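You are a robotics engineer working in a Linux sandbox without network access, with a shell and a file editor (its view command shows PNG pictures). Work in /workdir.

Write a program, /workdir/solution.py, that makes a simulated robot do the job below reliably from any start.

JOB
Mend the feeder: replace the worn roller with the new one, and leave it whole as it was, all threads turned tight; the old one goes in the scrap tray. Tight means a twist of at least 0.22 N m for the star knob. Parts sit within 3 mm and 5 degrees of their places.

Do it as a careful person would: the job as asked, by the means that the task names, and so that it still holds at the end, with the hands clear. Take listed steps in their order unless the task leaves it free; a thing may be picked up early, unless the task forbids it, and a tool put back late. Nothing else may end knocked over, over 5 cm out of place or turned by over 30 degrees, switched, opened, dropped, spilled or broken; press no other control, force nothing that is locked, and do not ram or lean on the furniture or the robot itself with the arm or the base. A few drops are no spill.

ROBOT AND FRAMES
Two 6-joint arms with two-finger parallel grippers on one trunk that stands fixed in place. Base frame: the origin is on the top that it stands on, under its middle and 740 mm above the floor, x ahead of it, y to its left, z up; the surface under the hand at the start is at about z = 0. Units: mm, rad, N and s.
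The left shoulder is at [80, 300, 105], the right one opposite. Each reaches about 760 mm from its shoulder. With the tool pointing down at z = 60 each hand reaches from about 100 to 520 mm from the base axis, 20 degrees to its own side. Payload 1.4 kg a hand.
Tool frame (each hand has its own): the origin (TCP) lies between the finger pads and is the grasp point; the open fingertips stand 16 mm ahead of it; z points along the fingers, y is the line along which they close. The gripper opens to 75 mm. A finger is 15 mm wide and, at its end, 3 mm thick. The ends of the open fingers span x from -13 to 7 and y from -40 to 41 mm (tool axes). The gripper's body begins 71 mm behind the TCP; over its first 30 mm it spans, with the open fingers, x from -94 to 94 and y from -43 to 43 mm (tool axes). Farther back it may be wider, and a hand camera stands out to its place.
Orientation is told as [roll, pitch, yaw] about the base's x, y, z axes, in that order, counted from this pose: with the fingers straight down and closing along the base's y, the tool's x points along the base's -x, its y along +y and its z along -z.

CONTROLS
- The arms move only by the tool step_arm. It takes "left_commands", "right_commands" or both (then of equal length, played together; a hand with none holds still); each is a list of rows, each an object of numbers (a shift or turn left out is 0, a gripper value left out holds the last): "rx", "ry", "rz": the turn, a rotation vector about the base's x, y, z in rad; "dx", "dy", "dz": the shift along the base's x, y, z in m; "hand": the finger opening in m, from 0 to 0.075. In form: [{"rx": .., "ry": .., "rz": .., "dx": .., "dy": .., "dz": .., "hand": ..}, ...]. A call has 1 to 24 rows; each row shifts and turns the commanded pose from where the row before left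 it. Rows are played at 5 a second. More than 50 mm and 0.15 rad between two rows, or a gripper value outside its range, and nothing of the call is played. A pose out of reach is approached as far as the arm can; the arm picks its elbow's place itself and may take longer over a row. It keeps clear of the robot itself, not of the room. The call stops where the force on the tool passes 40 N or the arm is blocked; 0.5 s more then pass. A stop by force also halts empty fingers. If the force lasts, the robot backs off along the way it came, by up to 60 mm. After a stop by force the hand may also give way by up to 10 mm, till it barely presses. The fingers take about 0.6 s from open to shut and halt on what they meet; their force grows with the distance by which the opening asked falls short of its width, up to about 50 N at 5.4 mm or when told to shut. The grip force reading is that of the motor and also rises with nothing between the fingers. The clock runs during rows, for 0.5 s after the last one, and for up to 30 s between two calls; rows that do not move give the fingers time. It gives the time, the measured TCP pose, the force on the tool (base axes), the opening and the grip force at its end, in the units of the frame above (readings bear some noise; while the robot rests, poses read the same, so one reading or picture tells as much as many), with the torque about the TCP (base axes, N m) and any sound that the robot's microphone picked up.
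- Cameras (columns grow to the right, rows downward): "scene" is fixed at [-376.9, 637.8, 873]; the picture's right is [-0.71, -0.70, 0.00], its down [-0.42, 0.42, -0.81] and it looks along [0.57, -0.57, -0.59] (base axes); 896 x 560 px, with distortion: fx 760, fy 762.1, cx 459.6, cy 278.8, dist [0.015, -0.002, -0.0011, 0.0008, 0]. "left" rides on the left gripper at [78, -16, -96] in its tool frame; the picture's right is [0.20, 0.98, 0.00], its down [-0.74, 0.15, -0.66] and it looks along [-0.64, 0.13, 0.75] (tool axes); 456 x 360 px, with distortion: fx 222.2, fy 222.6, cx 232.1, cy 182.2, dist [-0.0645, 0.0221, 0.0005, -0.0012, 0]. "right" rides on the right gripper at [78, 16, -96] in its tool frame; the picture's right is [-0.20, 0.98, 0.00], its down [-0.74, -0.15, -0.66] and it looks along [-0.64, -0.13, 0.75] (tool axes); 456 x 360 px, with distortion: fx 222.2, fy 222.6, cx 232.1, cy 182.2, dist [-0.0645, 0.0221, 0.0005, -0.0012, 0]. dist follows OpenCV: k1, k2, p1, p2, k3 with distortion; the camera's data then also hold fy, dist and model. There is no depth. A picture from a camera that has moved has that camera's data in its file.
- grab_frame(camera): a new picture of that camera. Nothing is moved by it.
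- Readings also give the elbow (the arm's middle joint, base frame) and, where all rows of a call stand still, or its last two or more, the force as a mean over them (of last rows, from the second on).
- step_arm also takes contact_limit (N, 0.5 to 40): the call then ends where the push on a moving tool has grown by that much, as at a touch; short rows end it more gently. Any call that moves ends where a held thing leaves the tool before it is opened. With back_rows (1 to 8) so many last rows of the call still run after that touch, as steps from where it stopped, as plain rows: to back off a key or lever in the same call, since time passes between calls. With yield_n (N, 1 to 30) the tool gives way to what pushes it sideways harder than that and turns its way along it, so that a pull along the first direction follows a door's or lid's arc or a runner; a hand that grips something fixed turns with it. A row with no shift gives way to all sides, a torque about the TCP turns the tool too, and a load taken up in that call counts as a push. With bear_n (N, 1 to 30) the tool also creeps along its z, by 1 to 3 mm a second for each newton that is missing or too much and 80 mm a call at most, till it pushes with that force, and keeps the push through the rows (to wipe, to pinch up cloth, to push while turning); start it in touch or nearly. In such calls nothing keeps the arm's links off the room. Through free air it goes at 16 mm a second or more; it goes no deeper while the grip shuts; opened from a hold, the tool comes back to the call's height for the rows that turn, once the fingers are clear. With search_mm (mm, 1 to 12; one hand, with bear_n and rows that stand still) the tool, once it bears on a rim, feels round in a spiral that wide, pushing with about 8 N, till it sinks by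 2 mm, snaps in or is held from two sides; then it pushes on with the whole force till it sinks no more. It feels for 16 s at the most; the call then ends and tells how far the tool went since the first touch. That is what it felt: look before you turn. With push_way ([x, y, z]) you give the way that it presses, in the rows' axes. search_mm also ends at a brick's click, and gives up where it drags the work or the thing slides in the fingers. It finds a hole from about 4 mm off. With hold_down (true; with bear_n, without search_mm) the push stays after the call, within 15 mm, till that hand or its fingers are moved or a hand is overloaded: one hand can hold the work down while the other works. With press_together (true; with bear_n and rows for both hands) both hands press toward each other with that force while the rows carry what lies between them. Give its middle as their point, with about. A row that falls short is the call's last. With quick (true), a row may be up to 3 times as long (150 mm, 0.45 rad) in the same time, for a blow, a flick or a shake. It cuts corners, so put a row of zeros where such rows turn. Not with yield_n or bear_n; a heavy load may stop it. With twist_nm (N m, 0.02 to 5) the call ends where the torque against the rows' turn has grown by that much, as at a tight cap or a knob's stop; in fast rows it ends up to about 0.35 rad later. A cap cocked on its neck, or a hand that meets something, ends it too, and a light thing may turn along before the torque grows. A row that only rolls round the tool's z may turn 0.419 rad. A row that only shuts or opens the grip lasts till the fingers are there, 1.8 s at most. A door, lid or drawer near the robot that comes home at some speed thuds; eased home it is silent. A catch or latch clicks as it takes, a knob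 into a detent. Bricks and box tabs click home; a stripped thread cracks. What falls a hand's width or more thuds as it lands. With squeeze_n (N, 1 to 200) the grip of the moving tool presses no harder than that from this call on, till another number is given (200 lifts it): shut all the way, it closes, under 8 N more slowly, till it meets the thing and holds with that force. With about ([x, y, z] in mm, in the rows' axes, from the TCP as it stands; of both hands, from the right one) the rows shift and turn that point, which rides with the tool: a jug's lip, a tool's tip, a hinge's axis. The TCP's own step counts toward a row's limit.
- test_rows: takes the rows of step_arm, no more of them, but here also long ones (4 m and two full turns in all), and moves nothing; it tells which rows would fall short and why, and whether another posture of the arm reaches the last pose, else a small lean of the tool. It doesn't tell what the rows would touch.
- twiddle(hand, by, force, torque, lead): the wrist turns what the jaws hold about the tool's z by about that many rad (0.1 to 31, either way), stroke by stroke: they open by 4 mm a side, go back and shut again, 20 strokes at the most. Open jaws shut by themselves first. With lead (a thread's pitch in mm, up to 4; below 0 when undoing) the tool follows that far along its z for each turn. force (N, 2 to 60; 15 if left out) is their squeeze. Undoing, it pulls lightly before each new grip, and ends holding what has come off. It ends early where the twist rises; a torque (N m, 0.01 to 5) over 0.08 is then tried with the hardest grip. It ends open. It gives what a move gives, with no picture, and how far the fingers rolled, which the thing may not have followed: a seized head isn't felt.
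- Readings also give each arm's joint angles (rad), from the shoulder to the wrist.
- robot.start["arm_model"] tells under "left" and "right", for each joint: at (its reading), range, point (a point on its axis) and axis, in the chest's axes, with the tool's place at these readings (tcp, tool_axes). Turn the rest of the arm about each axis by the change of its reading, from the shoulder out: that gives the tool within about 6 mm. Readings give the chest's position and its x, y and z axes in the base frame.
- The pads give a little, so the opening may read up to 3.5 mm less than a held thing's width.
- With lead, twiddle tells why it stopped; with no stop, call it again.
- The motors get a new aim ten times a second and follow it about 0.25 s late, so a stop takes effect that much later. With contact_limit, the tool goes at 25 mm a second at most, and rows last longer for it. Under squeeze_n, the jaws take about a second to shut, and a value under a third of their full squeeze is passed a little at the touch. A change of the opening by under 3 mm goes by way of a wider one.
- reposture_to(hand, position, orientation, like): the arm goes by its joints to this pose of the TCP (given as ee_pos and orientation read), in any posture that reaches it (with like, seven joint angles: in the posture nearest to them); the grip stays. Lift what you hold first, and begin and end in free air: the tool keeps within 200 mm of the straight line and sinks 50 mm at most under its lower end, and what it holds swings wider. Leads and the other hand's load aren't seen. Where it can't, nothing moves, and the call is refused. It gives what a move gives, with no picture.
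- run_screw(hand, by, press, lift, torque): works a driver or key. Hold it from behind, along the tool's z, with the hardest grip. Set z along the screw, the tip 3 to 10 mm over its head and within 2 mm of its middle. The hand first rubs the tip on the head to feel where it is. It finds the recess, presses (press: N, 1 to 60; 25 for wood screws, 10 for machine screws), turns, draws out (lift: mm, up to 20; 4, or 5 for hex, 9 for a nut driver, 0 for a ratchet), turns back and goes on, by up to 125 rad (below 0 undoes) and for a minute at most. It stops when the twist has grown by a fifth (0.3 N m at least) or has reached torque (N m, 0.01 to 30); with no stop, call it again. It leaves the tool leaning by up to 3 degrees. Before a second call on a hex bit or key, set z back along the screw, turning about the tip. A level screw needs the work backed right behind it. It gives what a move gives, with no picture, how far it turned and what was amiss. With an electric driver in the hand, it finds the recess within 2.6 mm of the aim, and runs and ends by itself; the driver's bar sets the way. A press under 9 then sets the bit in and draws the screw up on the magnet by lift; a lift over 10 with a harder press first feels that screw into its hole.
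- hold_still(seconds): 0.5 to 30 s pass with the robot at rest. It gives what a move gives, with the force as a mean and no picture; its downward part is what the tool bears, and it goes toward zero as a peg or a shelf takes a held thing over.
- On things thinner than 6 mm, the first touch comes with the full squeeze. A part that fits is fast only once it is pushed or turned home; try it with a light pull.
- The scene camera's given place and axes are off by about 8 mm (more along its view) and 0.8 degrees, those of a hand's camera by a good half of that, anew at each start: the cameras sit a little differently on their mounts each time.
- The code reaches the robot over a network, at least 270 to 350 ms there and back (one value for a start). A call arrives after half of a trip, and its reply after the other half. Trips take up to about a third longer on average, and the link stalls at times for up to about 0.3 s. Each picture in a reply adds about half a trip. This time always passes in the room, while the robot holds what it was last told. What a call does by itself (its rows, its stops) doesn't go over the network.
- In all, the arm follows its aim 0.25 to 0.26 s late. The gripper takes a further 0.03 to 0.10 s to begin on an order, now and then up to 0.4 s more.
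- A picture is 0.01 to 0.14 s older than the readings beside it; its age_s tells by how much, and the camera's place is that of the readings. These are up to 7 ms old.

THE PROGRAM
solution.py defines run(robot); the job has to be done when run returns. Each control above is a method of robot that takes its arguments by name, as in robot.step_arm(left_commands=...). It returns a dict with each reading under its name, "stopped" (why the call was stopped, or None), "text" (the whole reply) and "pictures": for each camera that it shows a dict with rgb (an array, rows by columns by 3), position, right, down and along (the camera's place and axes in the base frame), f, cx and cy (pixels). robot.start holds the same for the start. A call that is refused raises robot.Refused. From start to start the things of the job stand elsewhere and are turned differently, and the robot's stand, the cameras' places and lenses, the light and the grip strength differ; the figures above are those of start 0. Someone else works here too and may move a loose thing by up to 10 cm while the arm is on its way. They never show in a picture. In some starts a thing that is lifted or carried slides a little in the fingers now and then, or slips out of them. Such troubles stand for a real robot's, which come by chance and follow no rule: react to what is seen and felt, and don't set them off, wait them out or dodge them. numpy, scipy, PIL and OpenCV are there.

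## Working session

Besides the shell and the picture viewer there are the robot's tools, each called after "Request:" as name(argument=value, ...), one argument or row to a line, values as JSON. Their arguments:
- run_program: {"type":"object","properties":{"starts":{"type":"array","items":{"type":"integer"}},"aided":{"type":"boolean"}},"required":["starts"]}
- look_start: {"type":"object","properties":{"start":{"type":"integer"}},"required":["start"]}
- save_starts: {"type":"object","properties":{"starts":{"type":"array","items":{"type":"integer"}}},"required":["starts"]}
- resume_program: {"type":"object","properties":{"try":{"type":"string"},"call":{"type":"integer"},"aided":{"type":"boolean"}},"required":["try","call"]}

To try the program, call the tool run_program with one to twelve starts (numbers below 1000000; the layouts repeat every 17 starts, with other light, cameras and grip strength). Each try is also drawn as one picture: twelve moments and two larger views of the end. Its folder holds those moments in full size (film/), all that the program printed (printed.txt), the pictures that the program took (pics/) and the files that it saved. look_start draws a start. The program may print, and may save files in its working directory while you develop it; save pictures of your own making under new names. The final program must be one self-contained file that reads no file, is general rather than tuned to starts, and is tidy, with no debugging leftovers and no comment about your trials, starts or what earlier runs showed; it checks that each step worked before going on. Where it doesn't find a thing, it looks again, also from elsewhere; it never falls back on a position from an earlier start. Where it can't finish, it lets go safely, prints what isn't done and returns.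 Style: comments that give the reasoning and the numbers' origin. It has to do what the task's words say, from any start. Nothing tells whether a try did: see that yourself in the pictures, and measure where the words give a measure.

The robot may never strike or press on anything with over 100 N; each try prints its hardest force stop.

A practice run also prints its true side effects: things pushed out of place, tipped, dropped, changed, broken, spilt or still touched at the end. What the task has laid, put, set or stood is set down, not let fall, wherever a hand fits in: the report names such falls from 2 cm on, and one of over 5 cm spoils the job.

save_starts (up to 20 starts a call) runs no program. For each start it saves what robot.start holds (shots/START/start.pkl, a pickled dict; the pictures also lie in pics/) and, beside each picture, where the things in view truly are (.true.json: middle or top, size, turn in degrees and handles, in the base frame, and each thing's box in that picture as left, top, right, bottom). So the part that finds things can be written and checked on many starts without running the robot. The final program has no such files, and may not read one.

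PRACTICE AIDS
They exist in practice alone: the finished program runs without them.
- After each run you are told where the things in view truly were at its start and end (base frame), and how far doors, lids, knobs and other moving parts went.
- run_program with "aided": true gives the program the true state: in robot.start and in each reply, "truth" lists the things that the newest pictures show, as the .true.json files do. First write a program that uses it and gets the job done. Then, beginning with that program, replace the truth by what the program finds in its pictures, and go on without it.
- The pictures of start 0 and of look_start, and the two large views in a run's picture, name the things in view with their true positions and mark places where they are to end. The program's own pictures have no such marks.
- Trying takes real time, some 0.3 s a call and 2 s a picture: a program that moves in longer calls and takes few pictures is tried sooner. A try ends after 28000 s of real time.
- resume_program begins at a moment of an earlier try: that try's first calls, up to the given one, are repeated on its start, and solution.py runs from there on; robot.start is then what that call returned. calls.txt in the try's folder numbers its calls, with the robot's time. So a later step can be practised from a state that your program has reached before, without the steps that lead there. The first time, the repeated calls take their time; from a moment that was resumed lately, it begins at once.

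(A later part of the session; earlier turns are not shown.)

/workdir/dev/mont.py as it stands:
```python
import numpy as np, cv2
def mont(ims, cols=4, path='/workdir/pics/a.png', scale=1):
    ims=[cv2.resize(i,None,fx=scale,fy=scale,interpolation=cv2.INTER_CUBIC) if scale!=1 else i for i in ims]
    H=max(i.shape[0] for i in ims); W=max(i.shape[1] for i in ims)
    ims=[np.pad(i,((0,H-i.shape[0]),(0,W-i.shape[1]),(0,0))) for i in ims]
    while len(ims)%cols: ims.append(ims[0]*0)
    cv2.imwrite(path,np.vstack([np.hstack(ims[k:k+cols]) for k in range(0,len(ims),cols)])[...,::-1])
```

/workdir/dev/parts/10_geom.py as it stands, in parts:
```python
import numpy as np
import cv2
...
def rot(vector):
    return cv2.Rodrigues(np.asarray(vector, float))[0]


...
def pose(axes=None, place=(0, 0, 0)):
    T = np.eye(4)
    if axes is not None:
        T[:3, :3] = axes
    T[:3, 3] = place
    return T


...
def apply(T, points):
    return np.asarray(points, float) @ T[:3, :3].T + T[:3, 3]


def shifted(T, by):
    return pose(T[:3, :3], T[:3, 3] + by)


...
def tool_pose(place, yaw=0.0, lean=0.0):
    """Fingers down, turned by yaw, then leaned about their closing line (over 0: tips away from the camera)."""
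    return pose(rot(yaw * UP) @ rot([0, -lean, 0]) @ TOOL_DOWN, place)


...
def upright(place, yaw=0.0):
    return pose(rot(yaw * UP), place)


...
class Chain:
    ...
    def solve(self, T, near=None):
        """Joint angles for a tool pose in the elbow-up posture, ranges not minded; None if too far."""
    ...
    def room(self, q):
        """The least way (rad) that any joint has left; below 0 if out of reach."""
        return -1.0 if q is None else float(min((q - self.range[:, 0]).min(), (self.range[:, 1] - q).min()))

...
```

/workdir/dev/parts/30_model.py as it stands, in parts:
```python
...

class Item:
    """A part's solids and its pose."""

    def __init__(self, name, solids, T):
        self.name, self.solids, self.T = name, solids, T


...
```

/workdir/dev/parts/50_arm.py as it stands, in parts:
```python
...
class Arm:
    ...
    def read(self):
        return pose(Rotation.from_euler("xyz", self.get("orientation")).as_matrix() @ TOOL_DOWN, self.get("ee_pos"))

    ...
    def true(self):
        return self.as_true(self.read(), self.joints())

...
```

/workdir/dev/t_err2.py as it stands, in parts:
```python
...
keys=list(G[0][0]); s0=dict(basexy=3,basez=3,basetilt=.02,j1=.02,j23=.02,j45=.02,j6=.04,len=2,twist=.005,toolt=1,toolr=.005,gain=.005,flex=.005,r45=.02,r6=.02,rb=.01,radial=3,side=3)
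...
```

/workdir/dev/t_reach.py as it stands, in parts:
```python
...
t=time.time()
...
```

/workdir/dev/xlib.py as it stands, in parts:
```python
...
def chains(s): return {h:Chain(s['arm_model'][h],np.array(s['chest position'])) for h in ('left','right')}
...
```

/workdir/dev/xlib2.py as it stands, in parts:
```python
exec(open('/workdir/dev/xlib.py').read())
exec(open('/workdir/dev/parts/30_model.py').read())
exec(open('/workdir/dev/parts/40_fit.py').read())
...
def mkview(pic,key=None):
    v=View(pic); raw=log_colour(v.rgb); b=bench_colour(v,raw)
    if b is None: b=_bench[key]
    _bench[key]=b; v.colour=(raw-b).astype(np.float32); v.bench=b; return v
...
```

View /workdir/pics/a.png

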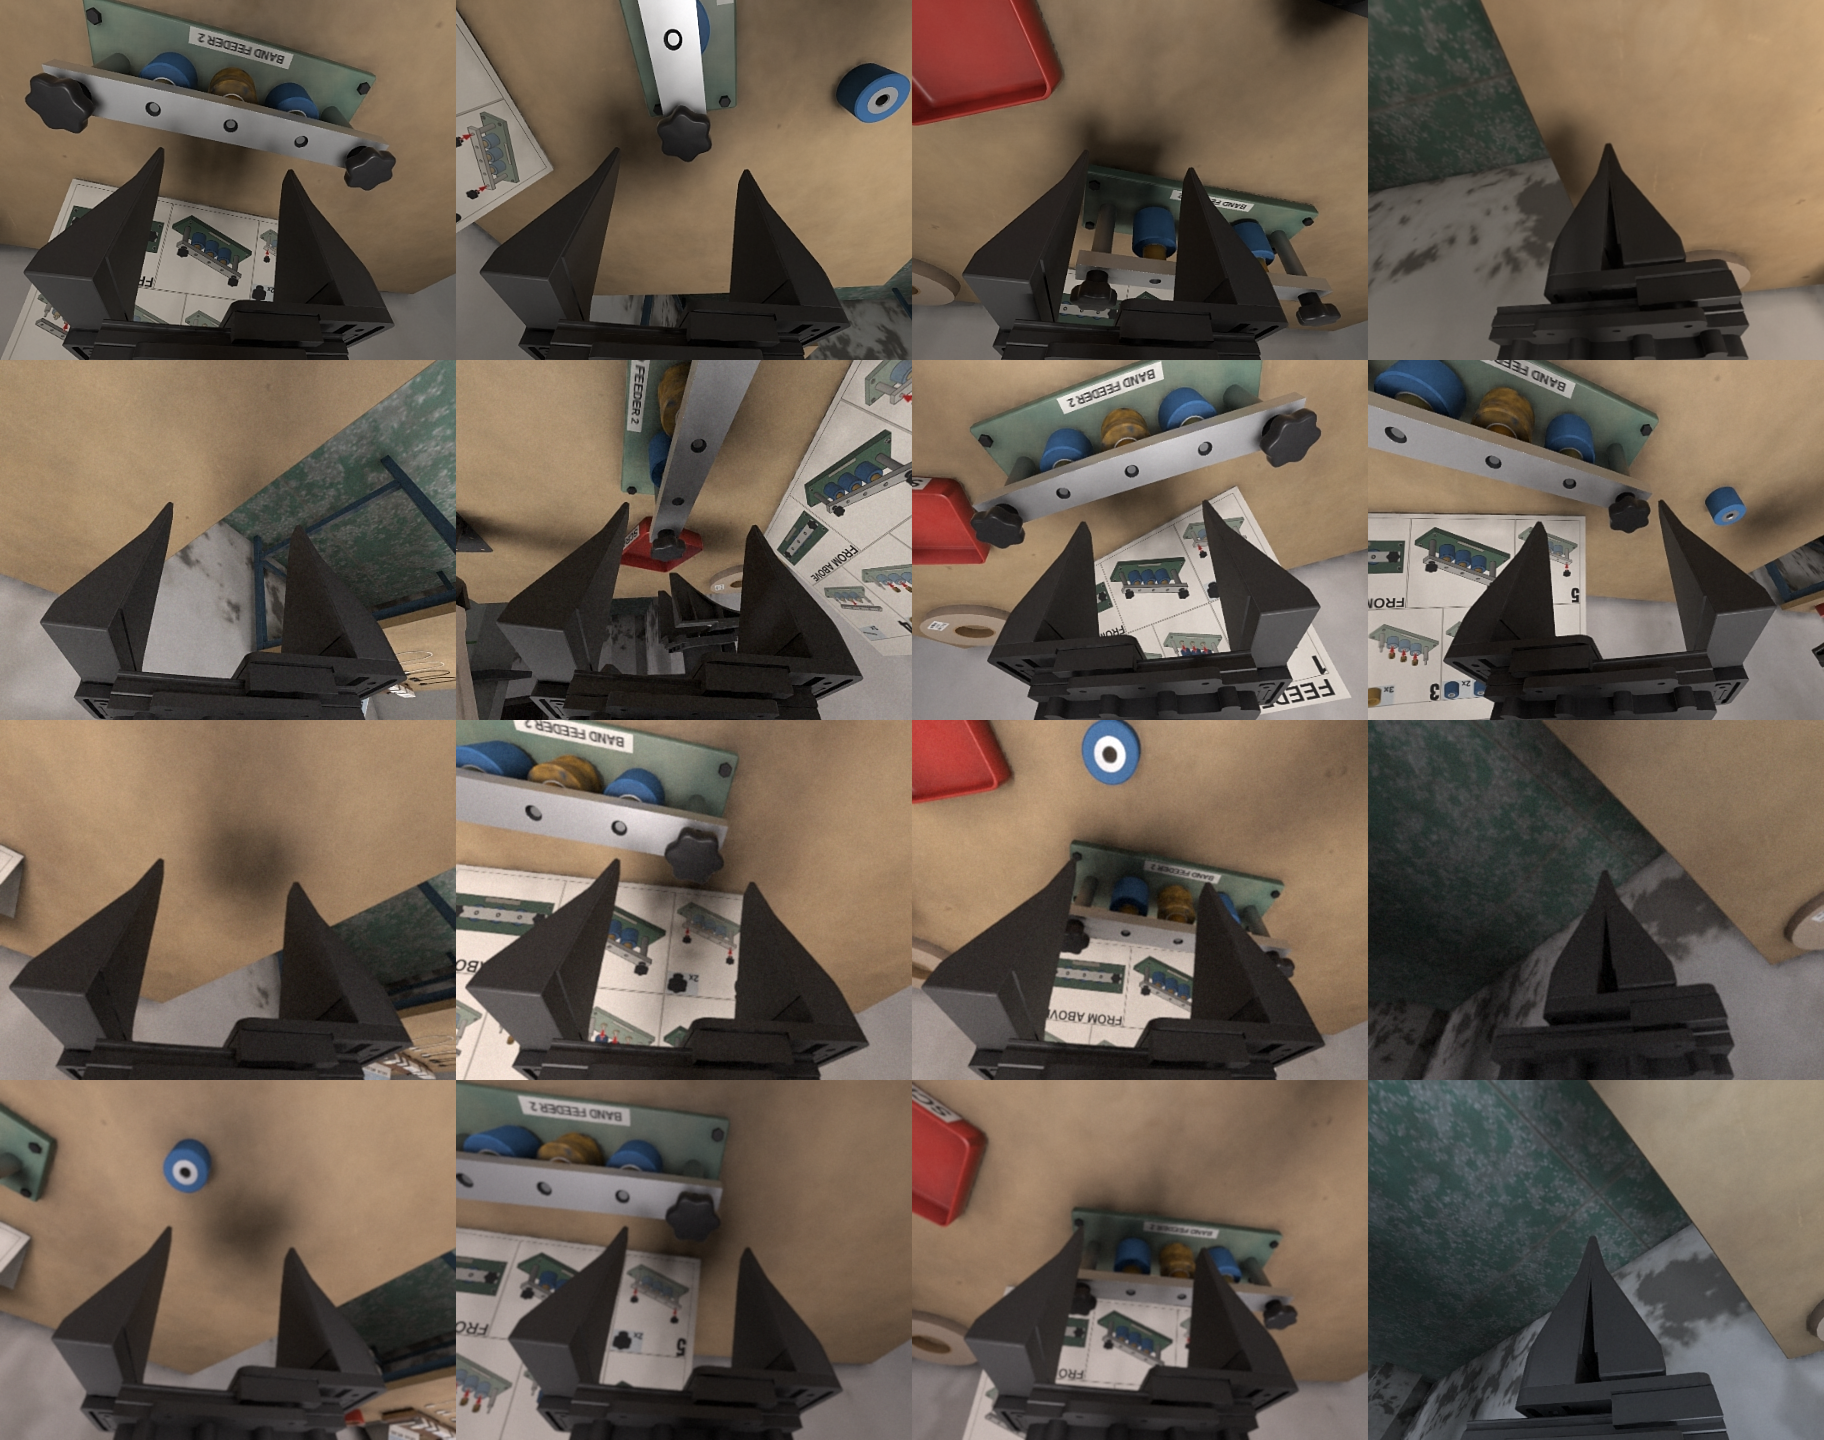

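```bash
cd /workdir
python3 - <<'E'
import pickle
L=pickle.load(open('/workdir/runs/008_start9/log.pkl','rb'))
for e in L[-6:]:
    print(e['tag'],[(t['centre'],t['size'],t['yaw'],t['tilt'],t['foot_top_z']) for t in e['truth'] if t['name']=='star knob'])
L=pickle.load(open('/workdir/runs/004_start0/log.pkl','rb'))
print(L[5].keys())
E
cat dev/t_reach.py | head -30; cat dev/t_err2.py | head -60
```

```text
back [([174.0, 215.0, 15.0], [38.0, 33.0, 26.0], -80.0, 64, [-6.0, 35.0]), ([320.0, 185.0, 110.0], [38.0, 33.0, 26.0], -90.0, 0, [97.0, 123.0])]
slow [([174.0, 215.0, 15.0], [38.0, 33.0, 26.0], -80.0, 64, [-6.0, 35.0]), ([320.0, 185.0, 110.0], [38.0, 33.0, 26.0], -90.0, 0, [97.0, 123.0])]
slow [([174.0, 215.0, 15.0], [38.0, 33.0, 26.0], -80.0, 64, [-6.0, 35.0]), ([320.0, 185.0, 110.0], [38.0, 33.0, 26.0], -90.0, 0, [97.0, 123.0])]
slow [([174.0, 215.0, 15.0], [38.0, 33.0, 26.0], -80.0, 64, [-6.0, 35.0]), ([320.0, 185.0, 110.0], [38.0, 33.0, 26.0], -90.0, 0, [97.0, 123.0])]
slow [([174.0, 215.0, 15.0], [38.0, 33.0, 26.0], -80.0, 64, [-6.0, 35.0]), ([320.0, 185.0, 110.0], [38.0, 33.0, 26.0], -90.0, 0, [97.0, 123.0])]
end [([174.0, 215.0, 15.0], [38.0, 33.0, 26.0], -80.0, 64, [-6.0, 35.0]), ([320.0, 185.0, 110.0], [38.0, 33.0, 26.0], -90.0, 0, [97.0, 123.0])]
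dict_keys(['tag', 'cam', 'pic', 'r', 'truth'])
exec(open('/workdir/dev/parts/10_geom.py').read())
import pickle,time
s=pickle.load(open('/workdir/shots/1/start.pkl','rb'))
ch={h:Chain(s['arm_model'][h],np.array(s['chest position'])) for h in ('left','right')}
print(ch['left'].tool)
print(ch['left'].forward(np.array([0.01, 0.447, 1.194, 1.524, 1.564, 0.009]))[0])
np.set_printoptions(precision=2,suppress=True,linewidth=200)
t=time.time()
for (x,y) in [(370,165),(370,50),(370,-50),(370,415),(370,300),(370,35),(270,300),(270,185),(320,85),(370,85)]:
  for h in ('left','right'):
    out=[]
    for yaw in np.radians(np.arange(-150,151,30)):
        zs=[z for z in range(40,200,5) if ch[h].margin(tool_pose([x,y,z],yaw))>0]
        out.append(max(zs) if zs else 0)
    if max(out): print(x,y,h,out)
print(time.time()-t)
exec(open('/workdir/dev/xlib2.py').read())
from scipy.optimize import minimize
R=pickle.load(open('fits.pkl','rb'))
groups=sorted(set((o['n'],o['h']) for o in R))
def cols(ch,q):
    T,p,a=ch.forward(q); t=T[:3,3]; J=ch.jacobian(T,p,a); I=np.eye(3); Z=np.zeros((3,3))
    rotc=lambda ax,pt: np.vstack([np.cross(ax,t-pt).T,ax.T])
    C={'basexy':np.vstack([I,Z])[:,:2],'basez':np.vstack([I,Z])[:,2:],'basetilt':rotc(I[:2],ch.points[0]),'j1':J[:,:1],'j23':J[:,1:3],'j45':J[:,3:5],'j6':J[:,5:],
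       'len':np.column_stack([np.r_[unit(p[2]-p[1]),0,0,0],np.r_[unit(p[3]-p[2]),0,0,0]]),
       'twist':np.hstack([rotc(unit(p[2]-p[1])[None],p[1]),rotc(unit(p[3]-p[2])[None],p[2])]),
       'toolt':np.vstack([T[:3,:3],Z]),'toolr':np.vstack([Z,T[:3,:3]]),
       'gain':J*(q-ch.rest),'r45':np.vstack([0*a[3:5].T,a[3:5].T]),'r6':np.vstack([0*a[5:].T,a[5:].T]),'rb':np.vstack([Z,I])[:,:2],'radial':np.r_[unit((t-p[0])*[1,1,0]),0,0,0][:,None],'side':np.r_[a[1],0,0,0][:,None]}
    arm=lambda k,m: sum(mm*np.cross(pt-p[k],-UP)@a[k] for mm,pt in m)/400
    hand=(p[5]+t)/2
    C['flex']=np.column_stack([J[:,1]*arm(1,[(1,(p[1]+p[2])/2),(1,(p[2]+p[3])/2),(1.2,hand)]),J[:,2]*arm(2,[(1,(p[2]+p[3])/2),(1.2,hand)]),J[:,3]*arm(3,[(1.2,hand)])])
    return C
G=[]
for g in groups:
    s=pickle.load(open(f'/workdir/shots/{g[0]}/start.pkl','rb')); ch=chains(s)[g[1]]
    O=[o for o in R if (o['n'],o['h'])==g]; Cs=[cols(ch,np.array(o['q'])[ch.used]) for o in O]
    N=[]
    for o in O:
        A=np.eye(6); d=o['true'][:3,3]-o['pivot']; A[:3,3:]=np.array([[0,d[2],-d[1]],[-d[2],0,d[0]],[d[1],-d[0],0]]); N.append(A@np.linalg.inv(o['info'])@A.T)
    G.append(({k:np.vstack([c[k] for c in Cs]) for k in Cs[0]},np.concatenate([np.concatenate(gap(o['read'],o['true'])) for o in O]),N))
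from scipy.linalg import block_diag
keys=list(G[0][0]); s0=dict(basexy=3,basez=3,basetilt=.02,j1=.02,j23=.02,j45=.02,j6=.04,len=2,twist=.005,toolt=1,toolr=.005,gain=.005,flex=.005,r45=.02,r6=.02,rb=.01,radial=3,side=3)
def K(g,x):
    C,y,N=g; s=np.exp(x)
    return sum(s[i]**2*C[k]@C[k].T for i,k in enumerate(keys))+block_diag(*[n*s[-3]**2+np.diag([s[-2]**2]*3+[s[-1]**2]*3) for n in N])
def nll(x):
    t=0
    for g in G:
        k=K(g,x); t+=0.5*g[1]@np.linalg.solve(k,g[1])+0.5*np.linalg.slogdet(k)[1]
    return t
r=minimize(nll,np.log([s0[k] for k in keys]+[1,.3,.002]),method='L-BFGS-B')
print({k:round(float(v),4) for k,v in zip(keys+['meas','wt','wr'],np.exp(r.x))})
E=[];E2=[]
for gg,g in zip(groups,G):
    k=K(g,r.x); al=np.linalg.solve(k,g[1]); s=np.exp(r.x)
    print(gg,{kk:(s[i]**2*g[0][kk].T@al*(57.3 if s[i]<0.1 else 1)).round(1).tolist() for i,kk in enumerate(keys) if kk in('basexy','basez','basetilt','j45','r45','r6','j6','rb','radial','side','flex')})
    n=len(g[1])//6
    for i in range(n):
        te=np.arange(6*i,6*i+6); tr=np.setdiff1d(np.arange(6*n),te); E.append(g[1][te]-k[np.ix_(te,tr)]@np.linalg.solve(k[np.ix_(tr,tr)],g[1][tr]))
        tr=np.arange(6)
        if i: E2.append(g[1][te]-k[np.ix_(te,tr)]@np.linalg.solve(k[np.ix_(tr,tr)],g[1][tr]))
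for e in (E,E2):
    e=np.array(e); print(e[:,:3].std(0),np.degrees(e[:,3:].std(0)),np.abs(e[:,:3]).max(0),np.degrees(np.abs(e[:,3:]).max(0)))
```

```bash
cd /workdir; cat > dev/t_reach2.py <<'E'
exec(open('/workdir/dev/xlib2.py').read())
s=pickle.load(open('shots/9/start.pkl','rb')); ch=chains(s)['left']
t=time.time(); n=0
for dy,lean in ((0,0),(0,0.17),(0,0.35),(45,0),(45,.17),(90,0),(90,0.17),(-90,0.17),(90,-0.17)):
    row=[]
    for r in (100,130,160,200,250,300,350,400,430,460,490,520,560):
        zs=[z for z in range(10,260,5) if ch.room(ch.solve(tool_pose([60+r,300,z],np.radians(dy),lean)))>0.02]; n+=50
        row.append(f'{r}:{max(zs) if zs else "-"}')
    print(dy,lean,' '.join(row))
print((time.time()-t)/n)
E
python3 dev/t_reach2.py
```

```text
0 0 100:140 130:155 160:165 200:170 250:170 300:160 350:140 400:105 430:75 460:25 490:- 520:- 560:-
0 0.17 100:160 130:180 160:195 200:205 250:210 300:205 350:190 400:165 430:140 460:110 490:65 520:- 560:-
0 0.35 100:185 130:210 160:225 200:245 250:255 300:255 350:245 400:225 430:205 460:180 490:150 520:100 560:-
45 0 100:135 130:150 160:160 200:170 250:170 300:165 350:145 400:115 430:85 460:50 490:- 520:- 560:-
45 0.17 100:150 130:165 160:180 200:195 250:200 300:195 350:180 400:155 430:135 460:105 490:60 520:- 560:-
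90 0 100:120 130:140 160:150 200:165 250:170 300:170 350:160 400:135 430:115 460:85 490:50 520:- 560:-
90 0.17 100:115 130:135 160:150 200:160 250:170 300:170 350:155 400:135 430:115 460:85 490:45 520:- 560:-
-90 0.17 100:115 130:135 160:150 200:160 250:170 300:170 350:155 400:135 430:115 460:85 490:45 520:- 560:-
90 -0.17 100:115 130:135 160:150 200:165 250:170 300:170 350:160 400:135 430:115 460:85 490:45 520:- 560:-
0.002630640828711355
```

```bash
cd /workdir/dev/parts; python3 - <<'E'
s=open('30_model.py').read()
s=s.replace('''class Item:
    """A part's solids and its pose."""

    def __init__(self, name, solids, T):
        self.name, self.solids, self.T = name, solids, T
''','''def corners(solids):
    return np.vstack([solid.points for solid in solids])


def skin(solids, step=9.0):
    """Points all over the solids: their corners and, on those with few corners, lines between them."""
    lines = [np.linspace(a, b, int(np.linalg.norm(b - a) / step) + 2) for solid in solids if len(solid.points) <= 8
             for a, b in combinations(solid.points, 2)]
    return np.unique(np.round(np.vstack(lines + [corners(solids)]) * 2) / 2, axis=0)


class Item:
    """A thing's solids and its pose."""

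    def __init__(self, name, solids, T):
        self.name, self.solids, self.T = name, solids, T


class Kind:
    """A sort of part. It is gripped along its y, grip_height over its underside, and looks the same
    after a turn by period. rests are the tilts (rad, about its x) at which it can lie on a level."""

    def __init__(self, solids, period, rests=(0.0,), grip_height=None):
        self.solids, self.period, self.grip_height = solids, period, grip_height
        self.material, self.skin = solids[0].material, skin(solids)
        self.size = np.ptp(self.skin, axis=0)
        self.middle = np.array([0, 0, self.size[2] / 2])
        self.rests = []
        for tilt in rests:
            T = pose(rot([tilt, 0, 0]))
            self.rests.append(shifted(T, -np.r_[apply(T, self.middle)[:2], apply(T, self.skin)[:, 2].min()]))

    def lying(self, step):
        """Its poses at rest around the origin, turned in steps of about this size."""
        for rest in self.rests:
            period = self.period if abs(rest[2, 2]) > 0.99 else 2 * np.pi
            for yaw in np.linspace(-period / 2, period / 2, max(int(period / step), 1), endpoint=False):
                yield upright((0, 0, 0), yaw if period > step else 0.0) @ rest
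''')
open('30_model.py','w').write(s)
E
sed -i 's/^import numpy as np/from itertools import combinations\n\nimport numpy as np/' 10_geom.py; head -8 10_geom.py
cd /workdir; cat > dev/t_tray.py <<'E'
exec(open('/workdir/dev/xlib2.py').read())
import json
ims=[]
for s in (0,1,5,10,12,14):
    st=pickle.load(open(f'shots/{s}/start.pkl','rb')); t=json.load(open(f'shots/{s}/pics/000_scene.true.json'))['things']
    b=[x for x in t if x['name']=='scrap tray'][0]['box']; im=st['pictures']['scene']['rgb']; cx,cy=(b[0]+b[2])//2,(b[1]+b[3])//2
    ims.append(cv2.resize(im[cy-50:cy+50,cx-60:cx+60],None,fx=4,fy=4,interpolation=cv2.INTER_CUBIC))
    v=mkview(st['pictures']['scene']); c=v.colour[cy-12:cy+12,cx-20:cx+20].reshape(-1,3); print(s,np.percentile(c,[5,50,95],axis=0).T.round(2).tolist())
for r in ('004_start0','004_start13','004_start5','004_start7'):
    for e in pickle.load(open(f'runs/{r}/log.pkl','rb')):
        try: v=mkview(e['pic'],e['cam'])
        except KeyError: continue
        m=(v.colour[...,1]>0.4)
        if m.sum()>9000 and len(ims)<12: ims.append(e['pic']['rgb']); print(r,m.sum(),np.percentile(v.colour[m],[5,50,95],axis=0).T.round(2).tolist())
mont(ims,4)
E
python3 dev/t_tray.py
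```

```text
from itertools import combinations

import numpy as np
import cv2
from scipy.spatial import ConvexHull
from scipy.spatial.transform import Rotation

# ---------------------------------------------------------------- poses (4x4, mm and rad)Traceback (most recent call last):
  File "/workdir/dev/t_tray.py", line 6, in <module>
    b=[x for x in t if x['name']=='scrap tray'][0]['box']; im=st['pictures']['scene']['rgb']; cx,cy=(b[0]+b[2])//2,(b[1]+b[3])//2
      ~~~~~~~~~~~~~~~~~~~~~~~~~~~~~~~~~~~~~~~~~~~~^^^^^^^
KeyError: 'box'
```

View /workdir/pics/a.png

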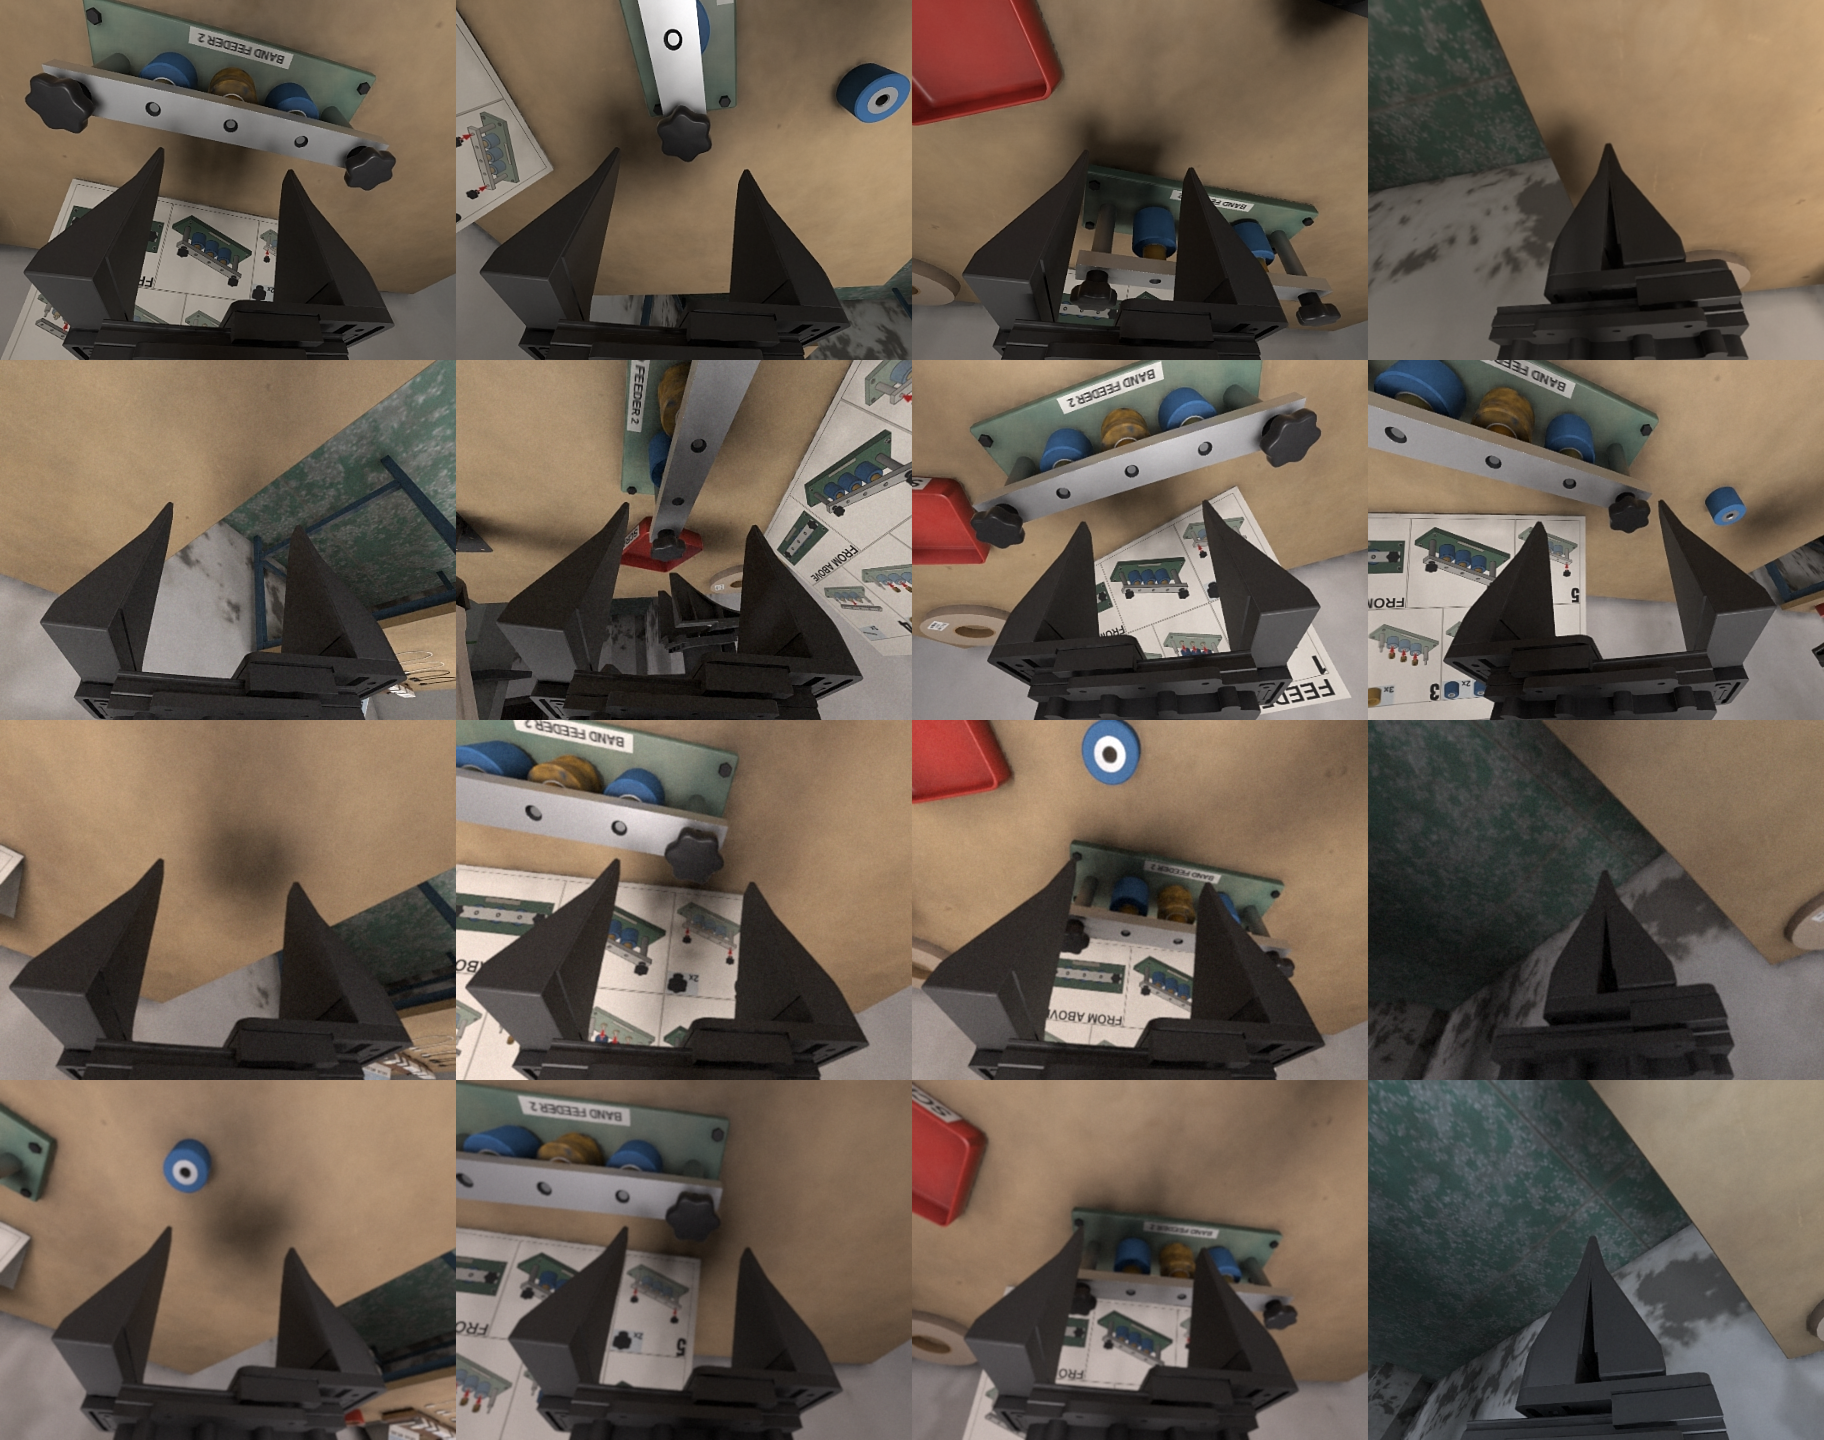

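```bash
cd /workdir; sed -i "s/if x\['name'\]=='scrap tray'\]/if x['name']=='scrap tray' and 'box' in x]/; s/for s in (0,1,5,10,12,14)/for s in (0,1,5,12)/; s/len(ims)<12/len(ims)<8/" dev/t_tray.py; python3 dev/t_tray.py && echo ok
```

```text
0 [[-1.27, -0.88, -0.75], [0.67, 0.81, 0.85], [0.11, 0.13, 0.16]]
1 [[-0.37, -0.31, -0.26], [0.69, 0.75, 0.82], [0.11, 0.14, 0.16]]
5 [[-0.04, 0.09, 0.12], [0.27, 0.31, 0.42], [0.18, 0.19, 0.2]]
12 [[-0.82, -0.43, -0.37], [0.74, 0.8, 0.85], [0.09, 0.13, 0.14]]
004_start0 10617 [[-1.01, -0.52, -0.32], [0.58, 0.76, 1.03], [0.04, 0.13, 0.17]]
004_start5 12200 [[-1.06, -0.41, -0.23], [0.54, 0.74, 1.05], [-0.04, 0.12, 0.16]]
004_start7 10532 [[-0.78, -0.23, -0.1], [0.52, 0.63, 0.92], [0.07, 0.16, 0.18]]
004_start7 13833 [[-0.98, -0.23, -0.07], [0.47, 0.59, 1.06], [0.06, 0.16, 0.19]]
ok
```

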